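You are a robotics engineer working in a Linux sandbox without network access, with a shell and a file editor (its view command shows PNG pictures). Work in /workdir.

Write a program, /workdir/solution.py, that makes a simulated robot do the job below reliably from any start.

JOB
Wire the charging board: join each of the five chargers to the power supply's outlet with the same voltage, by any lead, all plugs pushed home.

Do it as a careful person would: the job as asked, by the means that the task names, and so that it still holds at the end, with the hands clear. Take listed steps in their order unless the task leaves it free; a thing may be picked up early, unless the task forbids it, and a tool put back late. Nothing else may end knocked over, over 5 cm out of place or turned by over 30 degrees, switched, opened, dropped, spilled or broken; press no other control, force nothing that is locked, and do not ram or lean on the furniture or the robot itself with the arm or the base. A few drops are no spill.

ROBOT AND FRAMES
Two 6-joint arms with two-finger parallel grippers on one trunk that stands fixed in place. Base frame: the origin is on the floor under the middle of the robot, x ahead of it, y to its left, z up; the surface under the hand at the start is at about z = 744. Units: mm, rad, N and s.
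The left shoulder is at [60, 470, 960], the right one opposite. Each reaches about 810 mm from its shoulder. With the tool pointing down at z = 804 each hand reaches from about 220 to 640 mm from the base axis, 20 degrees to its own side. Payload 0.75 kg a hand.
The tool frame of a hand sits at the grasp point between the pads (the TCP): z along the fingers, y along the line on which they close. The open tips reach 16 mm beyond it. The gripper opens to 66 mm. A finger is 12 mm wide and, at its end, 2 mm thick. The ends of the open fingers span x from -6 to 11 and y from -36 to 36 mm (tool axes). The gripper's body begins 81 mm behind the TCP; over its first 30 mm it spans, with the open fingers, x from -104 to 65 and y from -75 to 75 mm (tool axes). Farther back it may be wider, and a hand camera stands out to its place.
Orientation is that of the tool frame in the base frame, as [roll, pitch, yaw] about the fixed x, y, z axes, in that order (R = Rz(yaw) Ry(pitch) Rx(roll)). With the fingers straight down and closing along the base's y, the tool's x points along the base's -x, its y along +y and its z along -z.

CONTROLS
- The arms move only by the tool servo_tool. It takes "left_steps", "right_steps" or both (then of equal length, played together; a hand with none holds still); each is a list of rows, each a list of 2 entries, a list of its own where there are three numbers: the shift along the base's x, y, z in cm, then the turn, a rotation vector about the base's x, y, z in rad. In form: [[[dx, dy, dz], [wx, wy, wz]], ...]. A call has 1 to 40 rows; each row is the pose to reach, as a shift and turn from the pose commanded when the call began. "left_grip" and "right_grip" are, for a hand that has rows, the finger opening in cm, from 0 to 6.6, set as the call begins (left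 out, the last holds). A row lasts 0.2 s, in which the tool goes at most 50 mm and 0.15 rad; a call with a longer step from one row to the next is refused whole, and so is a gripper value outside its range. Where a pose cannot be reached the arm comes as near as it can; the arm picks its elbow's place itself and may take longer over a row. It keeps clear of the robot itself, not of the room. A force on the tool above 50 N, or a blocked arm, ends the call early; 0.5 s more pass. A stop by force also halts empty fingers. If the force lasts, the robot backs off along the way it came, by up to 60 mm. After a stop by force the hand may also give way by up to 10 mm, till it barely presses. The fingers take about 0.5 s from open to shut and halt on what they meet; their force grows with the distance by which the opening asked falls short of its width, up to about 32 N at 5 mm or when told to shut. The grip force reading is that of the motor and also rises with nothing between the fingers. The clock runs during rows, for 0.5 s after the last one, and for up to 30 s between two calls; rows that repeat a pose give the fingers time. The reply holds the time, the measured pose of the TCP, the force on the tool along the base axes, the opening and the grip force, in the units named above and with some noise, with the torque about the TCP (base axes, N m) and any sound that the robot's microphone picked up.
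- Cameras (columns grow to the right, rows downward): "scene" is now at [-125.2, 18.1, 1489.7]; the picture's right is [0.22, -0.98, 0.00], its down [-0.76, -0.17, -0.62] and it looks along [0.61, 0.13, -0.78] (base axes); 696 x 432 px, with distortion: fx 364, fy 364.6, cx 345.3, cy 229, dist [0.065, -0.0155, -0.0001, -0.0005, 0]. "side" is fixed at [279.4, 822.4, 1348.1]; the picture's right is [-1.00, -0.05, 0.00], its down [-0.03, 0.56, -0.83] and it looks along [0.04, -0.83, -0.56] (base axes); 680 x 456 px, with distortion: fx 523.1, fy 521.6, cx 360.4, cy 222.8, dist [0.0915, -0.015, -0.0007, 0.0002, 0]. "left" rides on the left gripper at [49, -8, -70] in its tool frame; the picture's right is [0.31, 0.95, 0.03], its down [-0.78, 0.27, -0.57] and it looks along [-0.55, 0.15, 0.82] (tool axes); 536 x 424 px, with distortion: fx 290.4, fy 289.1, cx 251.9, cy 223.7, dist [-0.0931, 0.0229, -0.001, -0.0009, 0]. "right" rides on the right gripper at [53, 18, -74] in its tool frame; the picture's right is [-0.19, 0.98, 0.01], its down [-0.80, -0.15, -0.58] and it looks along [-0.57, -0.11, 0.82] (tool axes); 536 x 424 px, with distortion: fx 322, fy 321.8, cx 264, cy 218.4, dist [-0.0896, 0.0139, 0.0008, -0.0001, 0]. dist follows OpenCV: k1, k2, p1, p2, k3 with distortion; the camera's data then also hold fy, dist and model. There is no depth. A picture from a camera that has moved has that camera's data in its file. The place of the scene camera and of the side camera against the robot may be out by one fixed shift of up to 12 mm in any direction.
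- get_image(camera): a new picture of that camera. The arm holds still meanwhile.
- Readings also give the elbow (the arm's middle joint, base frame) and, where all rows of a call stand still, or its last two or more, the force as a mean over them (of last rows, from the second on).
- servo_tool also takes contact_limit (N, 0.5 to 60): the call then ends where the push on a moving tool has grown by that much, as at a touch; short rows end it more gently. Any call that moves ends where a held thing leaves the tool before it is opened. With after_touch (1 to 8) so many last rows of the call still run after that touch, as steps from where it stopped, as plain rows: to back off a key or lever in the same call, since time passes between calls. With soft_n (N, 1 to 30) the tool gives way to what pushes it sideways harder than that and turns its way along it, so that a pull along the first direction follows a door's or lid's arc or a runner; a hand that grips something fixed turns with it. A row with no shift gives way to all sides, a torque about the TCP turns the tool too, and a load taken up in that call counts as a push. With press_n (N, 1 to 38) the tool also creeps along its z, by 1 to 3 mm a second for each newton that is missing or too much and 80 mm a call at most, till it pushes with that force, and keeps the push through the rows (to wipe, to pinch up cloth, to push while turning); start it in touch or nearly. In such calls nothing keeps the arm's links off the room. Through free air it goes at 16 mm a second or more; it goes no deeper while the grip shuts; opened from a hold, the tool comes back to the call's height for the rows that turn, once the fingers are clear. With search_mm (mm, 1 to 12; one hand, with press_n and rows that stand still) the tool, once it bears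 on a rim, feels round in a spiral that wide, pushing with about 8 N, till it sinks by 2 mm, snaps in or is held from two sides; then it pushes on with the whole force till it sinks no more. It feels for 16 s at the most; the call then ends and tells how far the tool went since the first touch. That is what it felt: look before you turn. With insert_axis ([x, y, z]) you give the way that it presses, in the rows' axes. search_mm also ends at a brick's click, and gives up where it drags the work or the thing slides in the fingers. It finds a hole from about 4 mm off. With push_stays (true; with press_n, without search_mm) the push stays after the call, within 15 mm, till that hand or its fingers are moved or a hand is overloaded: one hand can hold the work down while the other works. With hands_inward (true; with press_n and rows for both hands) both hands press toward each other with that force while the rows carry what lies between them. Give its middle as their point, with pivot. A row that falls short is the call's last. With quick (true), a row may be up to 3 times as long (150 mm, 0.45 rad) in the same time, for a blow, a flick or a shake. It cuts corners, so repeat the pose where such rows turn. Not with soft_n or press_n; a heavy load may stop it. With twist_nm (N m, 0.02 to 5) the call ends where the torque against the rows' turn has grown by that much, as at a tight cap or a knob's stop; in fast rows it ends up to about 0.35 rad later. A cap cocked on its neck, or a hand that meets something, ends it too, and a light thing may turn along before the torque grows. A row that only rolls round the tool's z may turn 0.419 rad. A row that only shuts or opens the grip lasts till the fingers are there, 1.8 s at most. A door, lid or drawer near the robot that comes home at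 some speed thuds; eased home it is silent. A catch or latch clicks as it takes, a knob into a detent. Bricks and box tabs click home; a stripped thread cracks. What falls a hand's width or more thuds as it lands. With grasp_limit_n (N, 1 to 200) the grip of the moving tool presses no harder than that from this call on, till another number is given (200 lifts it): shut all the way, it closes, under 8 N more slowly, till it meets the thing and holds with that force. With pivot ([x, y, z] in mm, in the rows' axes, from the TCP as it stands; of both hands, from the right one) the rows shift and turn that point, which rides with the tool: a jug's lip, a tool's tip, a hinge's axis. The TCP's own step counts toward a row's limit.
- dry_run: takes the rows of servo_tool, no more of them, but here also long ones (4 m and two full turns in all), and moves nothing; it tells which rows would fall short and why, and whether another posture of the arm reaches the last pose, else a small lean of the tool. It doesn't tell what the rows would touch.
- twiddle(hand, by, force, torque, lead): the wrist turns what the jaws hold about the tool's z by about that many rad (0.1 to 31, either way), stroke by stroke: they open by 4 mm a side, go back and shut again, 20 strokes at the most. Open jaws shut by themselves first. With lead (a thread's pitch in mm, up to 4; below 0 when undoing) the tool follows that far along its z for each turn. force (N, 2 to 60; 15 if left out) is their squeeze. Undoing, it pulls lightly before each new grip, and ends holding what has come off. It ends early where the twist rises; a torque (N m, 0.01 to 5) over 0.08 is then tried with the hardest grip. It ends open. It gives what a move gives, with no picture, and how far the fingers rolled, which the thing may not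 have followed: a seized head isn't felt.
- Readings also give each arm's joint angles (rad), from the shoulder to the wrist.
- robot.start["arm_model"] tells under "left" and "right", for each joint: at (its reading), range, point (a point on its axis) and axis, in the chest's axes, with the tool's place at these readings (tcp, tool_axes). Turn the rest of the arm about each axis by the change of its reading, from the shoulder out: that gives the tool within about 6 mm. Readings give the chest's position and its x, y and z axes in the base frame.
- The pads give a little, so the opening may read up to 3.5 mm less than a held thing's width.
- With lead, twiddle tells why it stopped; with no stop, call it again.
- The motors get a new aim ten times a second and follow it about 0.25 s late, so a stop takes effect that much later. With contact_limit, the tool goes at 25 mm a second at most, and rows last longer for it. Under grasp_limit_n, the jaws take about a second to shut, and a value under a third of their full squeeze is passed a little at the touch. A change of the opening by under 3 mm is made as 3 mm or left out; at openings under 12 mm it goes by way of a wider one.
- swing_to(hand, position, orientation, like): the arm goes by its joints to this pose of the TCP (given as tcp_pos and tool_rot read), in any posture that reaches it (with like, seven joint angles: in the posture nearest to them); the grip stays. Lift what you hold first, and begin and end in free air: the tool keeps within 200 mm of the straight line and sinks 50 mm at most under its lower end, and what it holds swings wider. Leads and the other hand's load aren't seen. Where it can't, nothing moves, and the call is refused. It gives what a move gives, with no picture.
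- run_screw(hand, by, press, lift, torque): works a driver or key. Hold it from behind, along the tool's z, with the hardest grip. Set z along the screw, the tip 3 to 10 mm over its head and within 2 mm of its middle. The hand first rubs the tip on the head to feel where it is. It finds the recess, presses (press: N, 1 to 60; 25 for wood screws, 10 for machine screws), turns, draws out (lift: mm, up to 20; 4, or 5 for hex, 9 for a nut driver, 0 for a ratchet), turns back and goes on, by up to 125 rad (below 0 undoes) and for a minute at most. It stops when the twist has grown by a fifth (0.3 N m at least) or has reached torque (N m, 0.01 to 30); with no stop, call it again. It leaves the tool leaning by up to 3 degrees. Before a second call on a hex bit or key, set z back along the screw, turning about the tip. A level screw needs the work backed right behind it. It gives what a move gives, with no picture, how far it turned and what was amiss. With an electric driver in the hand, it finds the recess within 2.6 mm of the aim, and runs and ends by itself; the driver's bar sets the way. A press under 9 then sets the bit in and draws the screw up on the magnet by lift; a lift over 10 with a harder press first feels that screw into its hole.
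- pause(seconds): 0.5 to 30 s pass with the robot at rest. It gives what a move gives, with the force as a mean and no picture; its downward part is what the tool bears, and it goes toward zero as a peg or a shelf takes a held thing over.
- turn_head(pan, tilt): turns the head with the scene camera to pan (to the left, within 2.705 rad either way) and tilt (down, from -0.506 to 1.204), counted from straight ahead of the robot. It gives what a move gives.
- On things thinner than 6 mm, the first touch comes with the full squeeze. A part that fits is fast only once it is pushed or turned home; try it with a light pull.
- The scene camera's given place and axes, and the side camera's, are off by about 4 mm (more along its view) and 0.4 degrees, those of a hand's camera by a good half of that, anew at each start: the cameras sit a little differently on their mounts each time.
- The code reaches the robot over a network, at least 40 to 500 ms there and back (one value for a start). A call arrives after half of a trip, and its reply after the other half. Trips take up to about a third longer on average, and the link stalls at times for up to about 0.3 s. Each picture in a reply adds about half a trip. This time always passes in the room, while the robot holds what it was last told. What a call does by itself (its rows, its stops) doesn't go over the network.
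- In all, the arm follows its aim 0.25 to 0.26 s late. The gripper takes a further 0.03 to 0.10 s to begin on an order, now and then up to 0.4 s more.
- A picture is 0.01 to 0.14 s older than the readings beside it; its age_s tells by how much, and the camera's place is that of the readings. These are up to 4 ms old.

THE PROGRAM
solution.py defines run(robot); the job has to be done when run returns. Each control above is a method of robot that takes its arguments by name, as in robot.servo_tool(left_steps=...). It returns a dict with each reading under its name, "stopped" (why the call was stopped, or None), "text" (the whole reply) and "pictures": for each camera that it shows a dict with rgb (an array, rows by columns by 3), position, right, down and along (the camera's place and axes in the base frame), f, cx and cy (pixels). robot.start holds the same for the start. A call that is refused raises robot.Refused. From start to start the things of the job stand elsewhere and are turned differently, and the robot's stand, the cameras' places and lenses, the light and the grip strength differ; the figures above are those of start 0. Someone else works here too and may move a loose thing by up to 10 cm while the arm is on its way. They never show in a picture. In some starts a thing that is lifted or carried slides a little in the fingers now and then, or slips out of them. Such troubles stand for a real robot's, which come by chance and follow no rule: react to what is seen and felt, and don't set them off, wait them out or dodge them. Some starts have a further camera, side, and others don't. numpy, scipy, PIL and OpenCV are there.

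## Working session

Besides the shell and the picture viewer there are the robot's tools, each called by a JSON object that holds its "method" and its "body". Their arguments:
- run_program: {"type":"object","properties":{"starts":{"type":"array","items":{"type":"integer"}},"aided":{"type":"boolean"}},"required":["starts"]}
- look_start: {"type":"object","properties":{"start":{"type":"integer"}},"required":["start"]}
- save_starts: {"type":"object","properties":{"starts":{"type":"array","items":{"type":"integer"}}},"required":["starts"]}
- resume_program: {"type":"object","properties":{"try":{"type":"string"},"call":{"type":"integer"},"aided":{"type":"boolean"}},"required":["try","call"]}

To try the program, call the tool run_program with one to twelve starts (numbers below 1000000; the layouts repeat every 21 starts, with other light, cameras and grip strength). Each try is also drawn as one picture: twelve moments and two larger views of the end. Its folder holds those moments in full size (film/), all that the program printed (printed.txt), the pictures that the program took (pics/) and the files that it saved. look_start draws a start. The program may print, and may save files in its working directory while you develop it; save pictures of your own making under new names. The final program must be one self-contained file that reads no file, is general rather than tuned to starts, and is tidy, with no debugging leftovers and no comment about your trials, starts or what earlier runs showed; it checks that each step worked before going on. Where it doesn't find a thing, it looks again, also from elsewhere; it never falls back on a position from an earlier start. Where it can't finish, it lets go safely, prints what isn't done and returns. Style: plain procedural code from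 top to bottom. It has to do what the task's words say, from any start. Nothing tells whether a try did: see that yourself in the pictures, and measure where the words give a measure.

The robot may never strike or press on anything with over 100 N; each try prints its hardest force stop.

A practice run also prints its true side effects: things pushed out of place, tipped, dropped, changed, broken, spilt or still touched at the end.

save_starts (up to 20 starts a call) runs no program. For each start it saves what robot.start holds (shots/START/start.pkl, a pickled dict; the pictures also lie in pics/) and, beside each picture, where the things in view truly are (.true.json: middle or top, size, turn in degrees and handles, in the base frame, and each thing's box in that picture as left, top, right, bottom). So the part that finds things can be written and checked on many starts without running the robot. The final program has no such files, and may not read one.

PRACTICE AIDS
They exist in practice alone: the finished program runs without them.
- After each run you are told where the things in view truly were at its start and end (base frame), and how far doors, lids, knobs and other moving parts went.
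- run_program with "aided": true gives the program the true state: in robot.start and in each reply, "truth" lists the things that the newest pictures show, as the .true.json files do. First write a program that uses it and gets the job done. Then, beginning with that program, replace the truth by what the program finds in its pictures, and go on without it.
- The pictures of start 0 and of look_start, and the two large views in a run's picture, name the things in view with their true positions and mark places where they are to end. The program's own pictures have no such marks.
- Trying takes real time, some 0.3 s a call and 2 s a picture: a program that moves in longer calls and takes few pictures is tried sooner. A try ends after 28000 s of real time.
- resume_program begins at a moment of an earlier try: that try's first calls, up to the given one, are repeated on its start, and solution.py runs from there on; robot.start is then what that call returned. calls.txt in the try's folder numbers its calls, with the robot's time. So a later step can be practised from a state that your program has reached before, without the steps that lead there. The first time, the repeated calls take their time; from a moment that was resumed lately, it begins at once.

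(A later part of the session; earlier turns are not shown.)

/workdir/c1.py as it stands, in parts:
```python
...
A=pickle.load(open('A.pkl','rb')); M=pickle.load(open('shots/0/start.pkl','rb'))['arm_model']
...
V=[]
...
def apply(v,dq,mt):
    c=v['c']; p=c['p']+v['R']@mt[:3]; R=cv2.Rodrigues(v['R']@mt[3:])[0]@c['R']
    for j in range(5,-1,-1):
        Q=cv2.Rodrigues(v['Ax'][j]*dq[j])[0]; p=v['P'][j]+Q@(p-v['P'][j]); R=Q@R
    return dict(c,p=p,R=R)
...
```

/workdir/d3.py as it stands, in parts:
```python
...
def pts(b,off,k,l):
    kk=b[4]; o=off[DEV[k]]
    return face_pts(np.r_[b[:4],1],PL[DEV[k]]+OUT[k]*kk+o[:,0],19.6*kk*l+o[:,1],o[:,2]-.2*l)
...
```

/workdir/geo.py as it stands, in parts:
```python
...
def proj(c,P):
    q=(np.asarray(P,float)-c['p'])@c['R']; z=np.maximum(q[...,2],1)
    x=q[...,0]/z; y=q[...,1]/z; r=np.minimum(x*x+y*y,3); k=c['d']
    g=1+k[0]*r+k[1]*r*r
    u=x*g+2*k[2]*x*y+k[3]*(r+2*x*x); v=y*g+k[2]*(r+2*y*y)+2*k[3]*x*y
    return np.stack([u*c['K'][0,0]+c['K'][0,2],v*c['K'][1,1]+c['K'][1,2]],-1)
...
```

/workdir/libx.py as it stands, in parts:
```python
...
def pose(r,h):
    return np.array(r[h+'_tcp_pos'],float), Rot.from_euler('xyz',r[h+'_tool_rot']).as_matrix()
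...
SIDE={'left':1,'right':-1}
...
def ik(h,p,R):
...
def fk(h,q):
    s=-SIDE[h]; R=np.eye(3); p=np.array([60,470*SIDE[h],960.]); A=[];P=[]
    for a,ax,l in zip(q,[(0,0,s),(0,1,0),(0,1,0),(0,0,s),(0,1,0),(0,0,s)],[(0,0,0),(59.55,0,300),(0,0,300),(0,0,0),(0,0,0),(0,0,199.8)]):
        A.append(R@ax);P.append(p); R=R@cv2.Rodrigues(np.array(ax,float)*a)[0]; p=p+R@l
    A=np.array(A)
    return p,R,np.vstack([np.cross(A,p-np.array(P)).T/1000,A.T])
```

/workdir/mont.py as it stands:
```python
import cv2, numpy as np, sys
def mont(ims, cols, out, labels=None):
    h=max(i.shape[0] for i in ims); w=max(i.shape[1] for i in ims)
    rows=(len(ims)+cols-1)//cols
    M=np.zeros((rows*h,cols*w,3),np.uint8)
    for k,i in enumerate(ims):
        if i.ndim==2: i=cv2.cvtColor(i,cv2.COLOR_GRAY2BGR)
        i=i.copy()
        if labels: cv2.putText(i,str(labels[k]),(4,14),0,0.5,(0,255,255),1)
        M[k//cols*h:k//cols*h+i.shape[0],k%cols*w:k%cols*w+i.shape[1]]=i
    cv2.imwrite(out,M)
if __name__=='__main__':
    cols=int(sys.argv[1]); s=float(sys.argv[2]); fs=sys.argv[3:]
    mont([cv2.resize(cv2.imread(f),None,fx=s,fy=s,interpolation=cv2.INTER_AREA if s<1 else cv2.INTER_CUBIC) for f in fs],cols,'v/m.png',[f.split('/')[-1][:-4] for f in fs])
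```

{"method": "run_program", "body": {"starts": [0,1], "aided": true}}

```text
start 0: the program ran to its end; ended at 109 s after 94 calls; force stops 0; side effects: none; picture: runs/006_start0/film.png
truly, at the start (base frame, mm): black lead middle [324.0, 22.0, 747.0]; black barrel plug middle [289.0, 219.0, 750.0], turned -37.0 degrees; black barrel plug middle [309.0, -176.0, 750.0], turned -121.0 degrees; red lead middle [381.0, 137.0, 747.0]; red barrel plug middle [389.0, 356.0, 750.0], turned -7.0 degrees; red barrel plug middle [382.0, -81.0, 750.0], turned 26.0 degrees; white lead middle [423.0, 122.0, 747.0]; white barrel plug middle [422.0, 341.0, 750.0], turned -166.0 degrees; white barrel plug middle [424.0, -97.0, 750.0], turned 25.0 degrees; blue lead middle [383.0, 150.0, 748.0]; blue barrel plug middle [332.0, 360.0, 750.0], turned -117.0 degrees; blue barrel plug middle [404.0, -63.0, 750.0], turned -76.0 degrees; yellow lead middle [442.0, 3.0, 747.0]; yellow barrel plug middle [474.0, 217.0, 750.0], turned -151.0 degrees; yellow barrel plug middle [399.0, -208.0, 750.0], turned -27.0 degrees; insert box middle [301.0, -313.0, 765.0], turned -87.0 degrees
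truly, at the end (base frame, mm): black lead middle [324.0, 22.0, 747.0]; black barrel plug middle [289.0, 219.0, 750.0], turned -37.0 degrees; black barrel plug middle [309.0, -176.0, 750.0], turned -121.0 degrees; red lead middle [381.0, 137.0, 747.0]; red barrel plug middle [389.0, 356.0, 750.0], turned -7.0 degrees; red barrel plug middle [382.0, -81.0, 750.0], turned 26.0 degrees; white lead middle [423.0, 122.0, 747.0]; white barrel plug middle [422.0, 341.0, 750.0], turned -166.0 degrees; white barrel plug middle [424.0, -97.0, 750.0], turned 25.0 degrees; blue lead middle [383.0, 150.0, 748.0]; blue barrel plug middle [332.0, 360.0, 750.0], turned -117.0 degrees; blue barrel plug middle [404.0, -63.0, 750.0], turned -76.0 degrees; yellow lead middle [442.0, 3.0, 747.0]; yellow barrel plug middle [474.0, 217.0, 750.0], turned -151.0 degrees; yellow barrel plug middle [399.0, -208.0, 750.0], turned -27.0 degrees; insert box middle [279.0, -380.0, 765.0], turned -93.0 degrees

start 1: the program ran to its end; ended at 102 s after 94 calls; force stops 0; side effects: none; picture: runs/006_start1/film.png
truly, at the start (base frame, mm): black lead middle [296.0, -135.0, 743.0]; black barrel plug middle [258.0, 78.0, 747.0], turned -128.0 degrees; black barrel plug middle [276.0, -351.0, 747.0], turned -117.0 degrees; red lead middle [386.0, -152.0, 744.0]; red barrel plug middle [339.0, 54.0, 747.0], turned 167.0 degrees; red barrel plug middle [363.0, -339.0, 747.0], turned -149.0 degrees; white lead middle [415.0, -206.0, 745.0]; white barrel plug middle [373.0, -24.0, 747.0], turned 144.0 degrees; white barrel plug middle [405.0, -415.0, 747.0], turned -44.0 degrees; blue lead middle [428.0, -94.0, 743.0]; blue barrel plug middle [413.0, 126.0, 747.0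], turned 170.0 degrees; blue barrel plug middle [443.0, -314.0, 747.0], turned 32.0 degrees; yellow lead middle [499.0, -222.0, 743.0]; yellow barrel plug middle [458.0, -8.0, 747.0], turned -110.0 degrees; yellow barrel plug middle [486.0, -439.0, 747.0], turned 26.0 degrees; insert box middle [316.0, -454.0, 762.0], turned -45.0 degrees
truly, at the end (base frame, mm): black lead middle [296.0, -135.0, 743.0]; black barrel plug middle [258.0, 78.0, 747.0], turned -128.0 degrees; black barrel plug middle [276.0, -351.0, 747.0], turned -117.0 degrees; red lead middle [386.0, -152.0, 744.0]; red barrel plug middle [339.0, 54.0, 747.0], turned 167.0 degrees; red barrel plug middle [363.0, -339.0, 747.0], turned -149.0 degrees; white lead middle [415.0, -206.0, 745.0]; white barrel plug middle [373.0, -24.0, 747.0], turned 144.0 degrees; white barrel plug middle [405.0, -415.0, 747.0], turned -44.0 degrees; blue lead middle [428.0, -94.0, 743.0]; blue barrel plug middle [413.0, 126.0, 747.0], turned 170.0 degrees; blue barrel plug middle [443.0, -314.0, 747.0], turned 32.0 degrees; yellow lead middle [499.0, -222.0, 743.0]; yellow barrel plug middle [458.0, -8.0, 747.0], turned -110.0 degrees; yellow barrel plug middle [486.0, -439.0, 747.0], turned 26.0 degrees; square spindle middle [308.0, 337.0, 760.0], turned -89.0 degrees
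```

```bash
cd /workdir; cat lib0.py lib1.py > libx.py; python3 - <<'E'
from libx import *
from mont import mont
ims=[]
for i in (0,1):
  D=pickle.load(open(f'runs/006_start{i}/D.pkl','rb'))
  for h in SIDE:
    C=np.array([d[1] for d in D if d[0]==h]); Q=np.array([ik(h,*pose(d[2],h))[0] for d in D if d[0]==h])
    T=np.array([fk(h,q)[2].T@np.r_[d[2][h+'_ft_force'],d[2][h+'_torque']] for q,d in zip(Q,[d for d in D if d[0]==h])])
    E=C-Q
    print(i,h,'kp',np.array([np.polyfit(E[:,j],-T[:,j],1) for j in range(6)]).T.ravel(), 'res',np.array([np.std(np.polyval(np.polyfit(E[:,j],T[:,j],1),E[:,j])-T[:,j]) for j in range(6)]))
    for j in range(6):
        im=np.full((240,300,3),255,np.uint8); cv2.line(im,(0,120),(300,120),(200,200,200)); cv2.line(im,(150,0),(150,240),(200,200,200))
        for v in (-20,-10,10,20): cv2.line(im,(0,120+v*4),(300,120+v*4),(230,230,230))
        for k in range(1,len(Q)):
            d=(Q[k,j]-Q[k-1,j])*1e3
            cv2.circle(im,(int(150+np.sign(d)*np.sqrt(abs(d))*17),int(120-E[k,j]*4000)),2,(0,0,255) if k<24 else (255,0,0),-1)
        ims.append(im)
mont(ims,6,'v/b.png')
E
```

```text
0 left kp [ 26.74  98.7  186.88   4.47  53.95  -2.02   0.    -0.28   2.63  -0.06  -0.4   -0.03] res [0.3  0.6  0.62 0.07 0.52 0.07]
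0 right kp [ 45.02  67.82 167.75   4.5  -20.9    0.02  -0.02  -0.45   2.33   0.02   0.16  -0.  ] res [0.35 0.53 0.57 0.1  0.55 0.07]
1 left kp [ 41.81 100.98 173.87   4.45  19.58   0.83  -0.11  -1.46   3.04   0.04  -0.12  -0.02] res [0.33 0.53 0.48 0.07 0.53 0.06]
1 right kp [ 28.32  76.08 160.9    7.07 -28.55   0.77   0.12   0.17   1.86  -0.23   0.11   0.03] res [0.32 0.69 0.62 0.11 0.59 0.07]
```

View /workdir/v/b.png

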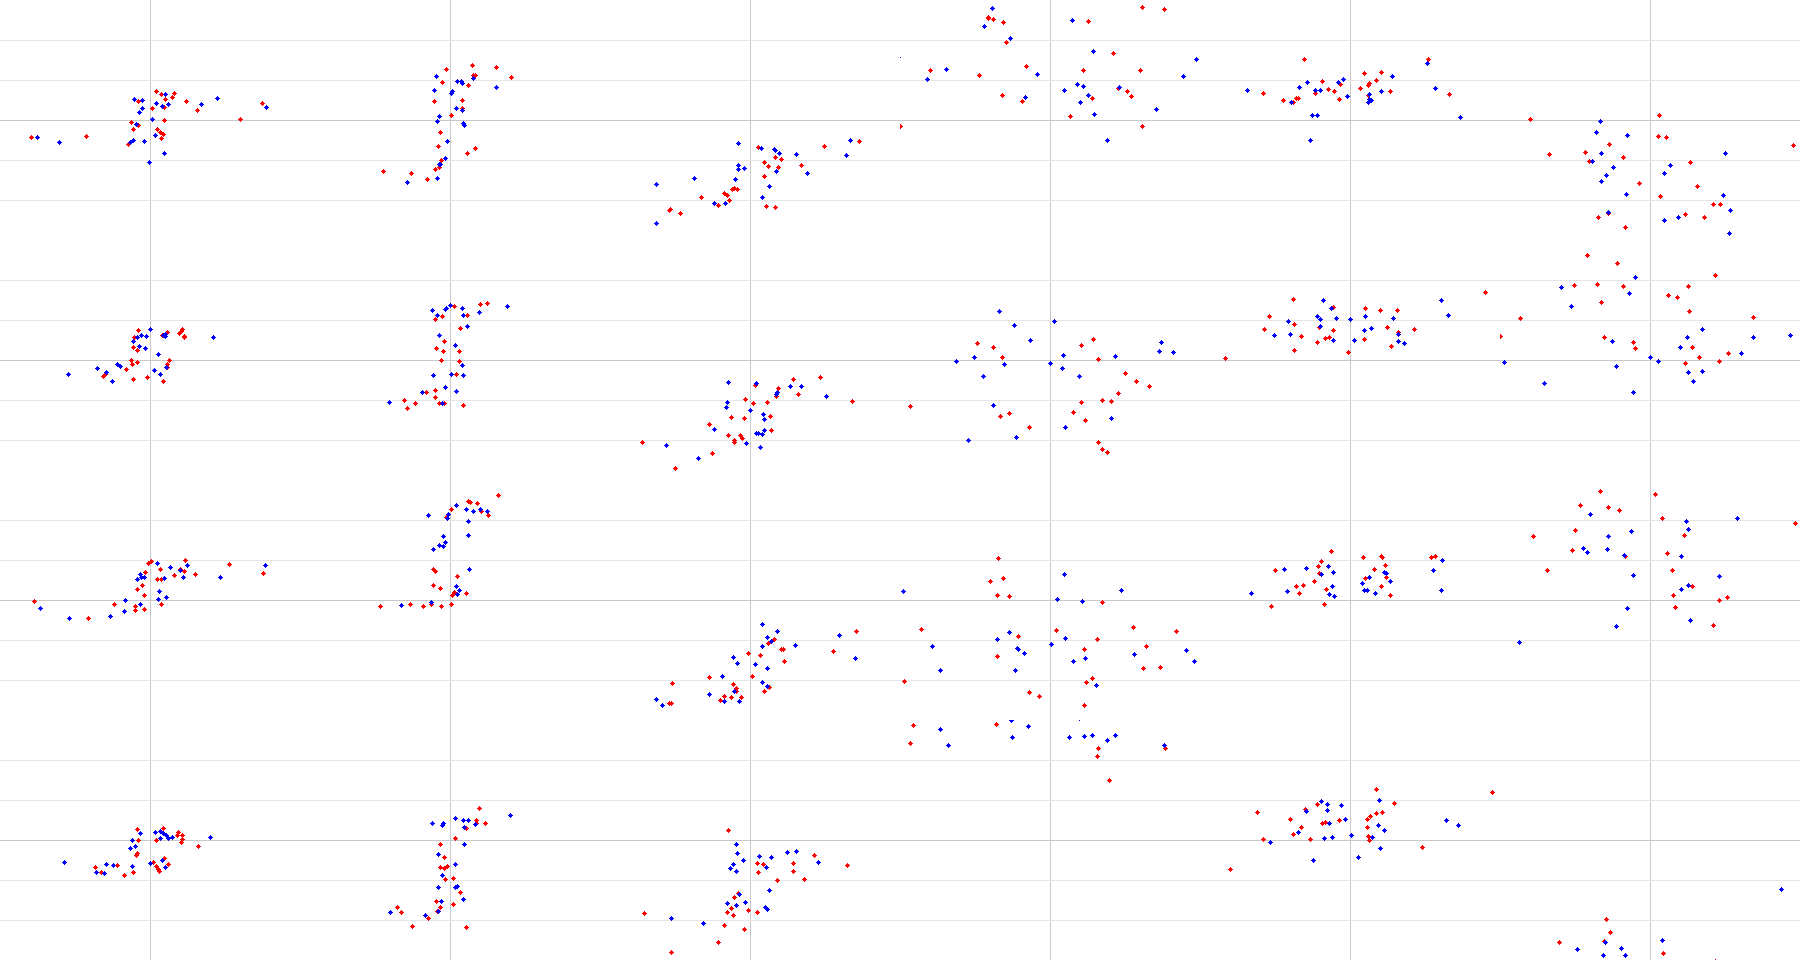

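```bash
cd /workdir; python3 - <<'E'
from libx import *
np.set_printoptions(precision=1)
D=pickle.load(open(f'runs/006_start0/D.pkl','rb'))
h='left'
C=np.array([d[1] for d in D if d[0]==h]); c0=C.mean(0); print(c0*1e3)
for d in D[20:45]:
    q=ik(h,*pose(d[2],h))[0]; j=np.array(d[2][h+'_joint angles'])[[0,1,3,4,5,6]]
    p,R,_=fk(h,d[1]); P,Q=pose(d[2],h)
    print((d[1]-c0)*1e3,(d[1]-q)*1e3,(j-q)*1e3,P-p,Rot.from_matrix(Q@R.T).as_rotvec()*1e3,d[2].get(h+'_mean force'))
E
```

```text
[ 743.9  367.7 1876.3 -265.9  391.6 1026.8]
[-31.9   3.8  22.5 -56.1   7.4 -66.4] [-2.3 -8.3 -6.9  5.5  7.1 -6.1] [-0.3 -0.9  0.3 -2.6  1.1  0.5] [-2.4  0.6 -5.6] [ 5.   6.  -2.2] None
[ 18.  -15.8 -15.9 -21.1  -4.2   5.1] [  4.1 -12.8 -22.7  12.3   5.5  -6.3] [-0.7  0.4 -0.1  2.4 -1.9 -3.2] [ -4.1   7.6 -13.4] [24.4 17.6  0.7] None
[ 21.1 -15.2 -18.  -22.   -1.1   6.4] [  5.5 -11.8 -21.4  13.3   8.9 -10.6] [-0.4  0.7  0.3  3.2  0.4 -3.8] [ -2.9   7.2 -12.1] [18.7 14.6  4.4] None
[ 25.6 -16.5 -17.4 -21.1   2.4   2.8] [  2.3 -12.5 -21.7  25.2   9.9 -24.4] [-1.2  1.4 -0.6  5.1 -0.1 -7. ] [ -3.3   6.5 -12.3] [19.4 11.9  5.4] None
[-10.9  11.5 -20.7  43.  -17.9  38.2] [ -5.7   8.1 -14.5  15.1  -5.1  -8.5] [-0.6  0.9  1.   1.1  0.2 -1.5] [-4.7  2.2 -1.1] [13.3  2.4 -6.9] [-4.3, 4.07, 1.58]
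[-15.8  10.2 -25.   44.5 -20.2  40.2] [-10.6   6.7 -19.3  27.9   4.4 -28.3] [-0.6  0.9 -1.6  5.3  1.  -6.3] [-6.1  0.7 -2.4] [ 8.9 -0.1 -4.5] [-3.61, 3.25, 1.19]
[-11.4   6.4 -21.3  40.1 -21.3  39.5] [ -5.2   2.4 -14.9  17.1   7.5 -23.1] [ 0.3  0.3  1.2 -0.1  0.3 -2.4] [-3.8  1.  -2.9] [2.4 2.2 2.5] [-0.94, -0.12, 0.72]
[ -6.   14.2  23.2 -18.7 -29.5  42.2] [  0.1   9.7  -5.   10.    8.2 -18.5] [ 0.3  1.8 -2.5  3.6  2.1 -3.5] [ 0.8 -0.3  4. ] [-11.9  -8.6   7.9] [-0.04, -0.63, 2.18]
[ -2.2  14.3  21.7 -13.7 -31.4  39. ] [  3.4   9.2  -7.   20.4   4.8 -24.4] [-0.3  1.3 -1.   5.   0.6 -6.2] [1.5 2.4 3. ] [-4.3 -8.5 10.2] [0.82, -0.07, 2.31]
[  1.6  17.4  23.3  -9.1 -27.1  41.5] [  6.3  10.5  -8.3   8.2   9.5 -10.4] [ 0.9  0.4  1.1 -0.7 -2.   0.3] [1.9 2.5 3.4] [-8.7 -8.7  8. ] [0.58, -0.45, 2.17]
[ 16.3 -15.  -14.9  24.7   6.  -41.3] [  5.4 -15.6 -16.    2.7   0.6 -10.2] [-0.8 -0.3  0.5  1.  -1.  -2.7] [ -3.3   7.  -13.1] [18.5 24.  12.4] [-0.16, 0.43, -4.08]
[ 15.3 -10.9 -14.2  25.4   3.  -41.1] [  4.2 -11.2 -16.7   5.6   1.1 -11.5] [-0.9  0.  -0.8  3.   2.6 -4.2] [ -3.3   6.5 -11. ] [16.6 19.7 10.4] [0.37, -0.18, -2.95]
[ 15.5 -15.   -9.4  26.2  -1.9 -38.3] [  5.2 -14.7 -11.5  -5.2   1.   -0.3] [-0.1  0.6 -0.3 -1.4  0.4  1.3] [ -2.5   5.4 -11.2] [14.1 21.3  8.5] [1.28, -1.52, -3.74]
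[ 23.4  -1.3  -4.2 -33.2   2.7 -38. ] [  3.8  -0.5  -5.8  15.6   4.5 -18.8] [-0.4  0.1  0.1  3.7  1.3 -5.6] [ 1.1  2.9 -1.5] [ 1.3 -1.6  9.2] [3.04, -1.64, -0.25]
[ 24.1  -0.3   0.5 -37.5   2.7 -35.5] [  4.8   0.9  -8.5   6.1   7.4 -11.8] [-0.2  0.5 -0.3  4.5  0.2 -6.1] [ 0.4  2.9 -1.6] [-2.4  1.1  9.4] [2.28, -2.07, -0.02]
[ 20.9  -1.4  -3.9 -35.3  -1.4 -36.6] [  1.9  -0.8 -12.4   1.5   9.4  -3.1] [ 0.2 -0.1 -1.8  2.6  1.3 -3.3] [-1.8  2.4 -3.7] [1.1 4.2 1.5] [1.14, -1.55, -0.67]
[ 17.1  -6.   31.4  36.2  22.1 -46.1] [ -1.2  -5.4  -9.   10.9   7.8 -13.3] [ 0.8 -0.1 -0.7  1.6  1.1 -1. ] [-1.8  1.6 -4.6] [4.7 3.2 2.2] [3.19, -3.51, -2.32]
[ 12.8 -10.3  35.1  37.5  22.1 -49.4] [-5.4 -9.6 -7.4  8.4  6.4 -8.5] [-1.1 -0.  -0.8  2.8  0.8 -4.8] [-3.3  0.1 -6.3] [ 8.1  6.1 -4.4] [3.59, -4.69, -2.93]
[ 14.6 -12.1  37.2  37.1  22.1 -46.6] [ -3.8 -11.1  -7.6   7.3   5.2  -3.9] [-1.2  0.3  0.9  2.  -0.5 -3.1] [-3.2  1.  -7.2] [11.3  7.6 -5.9] [4.68, -4.82, -3.12]
[-29.8  -1.7 -11.5  41.2 -12.   57.3] [ -4.5  -1.5 -25.9   8.8   7.3  -1. ] [ 0.4  0.5  1.3  1.4 -0.2 -1.1] [-7.3  3.8 -8.6] [ 17.2  11.7 -10.4] [-1.77, 1.62, -1.55]
[-32.9   2.9  -8.5  41.   -8.9  58.3] [ -8.4   3.  -20.8  23.5   7.  -22.6] [-0.3 -0.6 -0.6  7.3  1.3 -7.7] [-6.1  1.5 -4.5] [10.4  2.9 -4.9] [-2.62, 2.26, 0.01]
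[-31.4   7.  -12.8  44.4 -10.1  56.6] [ -5.5   7.1 -20.8  25.    5.9 -25.1] [ 1.  -0.7 -1.2 -1.5  1.4 -0.4] [-4.9  2.6 -2.5] [ 8.5  0.4 -0.6] [-3.33, 3.87, 0.75]
[ 24.3   6.4   5.8  -5.   19.1 -51. ] [  3.1   7.3 -13.4  12.7  14.2 -20.9] [-1.   0.2 -0.5  0.7  1.6 -1.7] [0.1 2.4 0.6] [-8.6 -5.3 10.3] [1.31, -1.2, 0.62]
[ 26.4   9.3   8.8  -6.8  22.  -53.7] [  4.   10.8 -12.8  11.5  10.9 -15.4] [-0.3  0.8 -0.8  1.2  0.3 -2.5] [0.5 2.7 2.2] [-7.2 -7.2  7.9] [1.29, -0.66, 1.34]
[ 25.    8.4   9.2 -10.7  21.1 -58.7] [  2.8   9.7 -12.2   4.4  10.1 -13.8] [-0.1  0.6 -0.7  0.   0.5 -0.9] [-0.4  2.   1.7] [-9.5 -3.  10. ] [0.6, -0.72, 0.88]
```

```bash
cd /workdir; cat > c2.py <<'E'
from c1 import *
qm=np.array([.8,.5,1.6,-.7,.7,1.3])
def solve(fs,fa,sa,sq=.001,base=.01):
    ns=len(fs(V[0])); na=len(fa(V[0])); n0=ns*6; m=na*6+9; n1=n0+8*m; n=n1+20
    sig=np.r_[np.ones(n0)*.03,np.tile(np.r_[sa,2.3,2.3,2.3,.003,.003,.003,[base]*3],8),np.tile([5,3,3,.005,.02],4)]
    z=np.zeros(n)
    def r1(v,x):
        sh=x[:n0].reshape(ns,6); ar=x[n0:n0+m]; bb=x[n0+m:]
        c=apply(v,(sh*fs(v)).sum(0)+(ar[:-9].reshape(na,6)*fa(v)).sum(0),ar[-9:-3]); c['p']=c['p']+ar[-3:]
        return (proj(c,pts(A[v['i']][0]+bb,np.zeros((6,3)),v['k'],v['l']))-v['U']).ravel()
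    for it in range(4):
        H=np.eye(n);g=z.copy();cost=0;ld=0
        for v in V:
            ix=np.r_[0:n0,n0+m*v['a']:n0+m*v['a']+m,n1+5*v['i']:n1+5*v['i']+5]
            x=z[ix]*sig[ix]; r=r1(v,x); J=np.array([(r1(v,x+1e-3*sig[ix]*e)-r)/1e-3 for e in np.eye(len(ix))]).T
            Jq=J[:,n0:n0+6]/sa[:6]*sq; W=np.linalg.inv(np.eye(len(r))*.12**2+Jq@Jq.T)
            H[np.ix_(ix,ix)]+=J.T@W@J; g[ix]+=J.T@W@r; cost+=r@W@r; ld-=np.linalg.slogdet(W)[1]
        z-=np.linalg.solve(H,g)
    x=z*sig
    print('chi',round(cost+z@z),'evid',round(cost+z@z+ld+np.linalg.slogdet(H)[1]),x[:n0]*1e3,'board',x[n1:].reshape(4,5)[:,:3].ravel())
one=np.ones(6); so=np.array([.02,.008,.008,.05,.025,.05])
solve(lambda v:[one],lambda v:[one],so)
solve(lambda v:[one],lambda v:[one],so,sq=.0015)
solve(lambda v:[one,v['tau']],lambda v:[one],so,sq=.0015)
solve(lambda v:[one,v['q']-qm],lambda v:[one],so,sq=.0015)
solve(lambda v:[one],lambda v:[one,v['q']-qm],np.r_[so,one*.004],sq=.0015)
solve(lambda v:[one],lambda v:[one],so,sq=.0015,base=2)
solve(lambda v:[one,v['tau']],lambda v:[one],so,sq=.0015,base=2)
solve(lambda v:[one,v['tau']],lambda v:[one],so,sq=.001,base=2)
E
python3 c2.py
```

```text
chi 2079 evid -3853 [ -8.18   3.29  -4.17   5.     8.65 -11.9 ] board [-1.75 -7.08  5.05 -6.44  0.03  3.52 -8.4  -2.14  1.98 -2.3   1.86  4.97]
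chi 1704 evid -3782 [ -8.37   3.4   -4.95   4.12   8.93 -11.57] board [-1.81 -6.86  5.2  -5.98  0.04  3.95 -7.73 -2.21  2.97 -1.74  1.81  5.41]
chi 1555 evid -3897 [ -7.46 -12.48  12.81   4.7   10.36 -11.27   0.     1.56  -5.03  -5.24  -1.07 -17.6 ] board [-2.71 -6.77  7.2  -6.48 -0.02  6.08 -8.05 -2.32  5.04 -2.39  1.74  7.74]
chi 1527 evid -3913 [ -7.44  -1.63  -4.3    4.07  11.3  -11.7    3.59   9.63   5.66  -0.16   1.61  -1.06] board [-2.52 -6.73  6.72 -6.26 -0.36  6.17 -7.58 -2.14  4.67 -2.22  1.71  7.61]
chi 1525 evid -3875 [ -8.13   0.9   -5.41   3.89  10.63 -11.9 ] board [-1.87 -6.85  5.73 -5.74 -0.19  4.98 -7.35 -1.49  4.33 -1.86  1.9   6.92]
chi 1606 evid -3861 [ -9.39   2.58  -4.12   3.87   8.86 -12.12] board [-2.11 -3.98  4.31 -5.23  0.79  3.7  -5.93 -1.99  3.65 -1.86  1.13  4.23]
chi 1478 evid -3955 [ -6.86 -13.14  14.3    4.9   10.39 -10.92   0.     1.64  -5.5   -6.22  -1.29 -17.76] board [-3.37 -3.85  5.78 -5.85  0.81  5.16 -6.74 -2.07  5.06 -2.85  1.24  5.81]
chi 1684 evid -4188 [ -6.23 -15.56  17.56   5.61  10.71 -10.98   0.     1.77  -6.14  -6.73  -0.66 -20.48] board [-3.49 -3.93  6.16 -6.25  0.88  5.54 -7.48 -1.96  5.22 -3.54  1.37  6.17]
```

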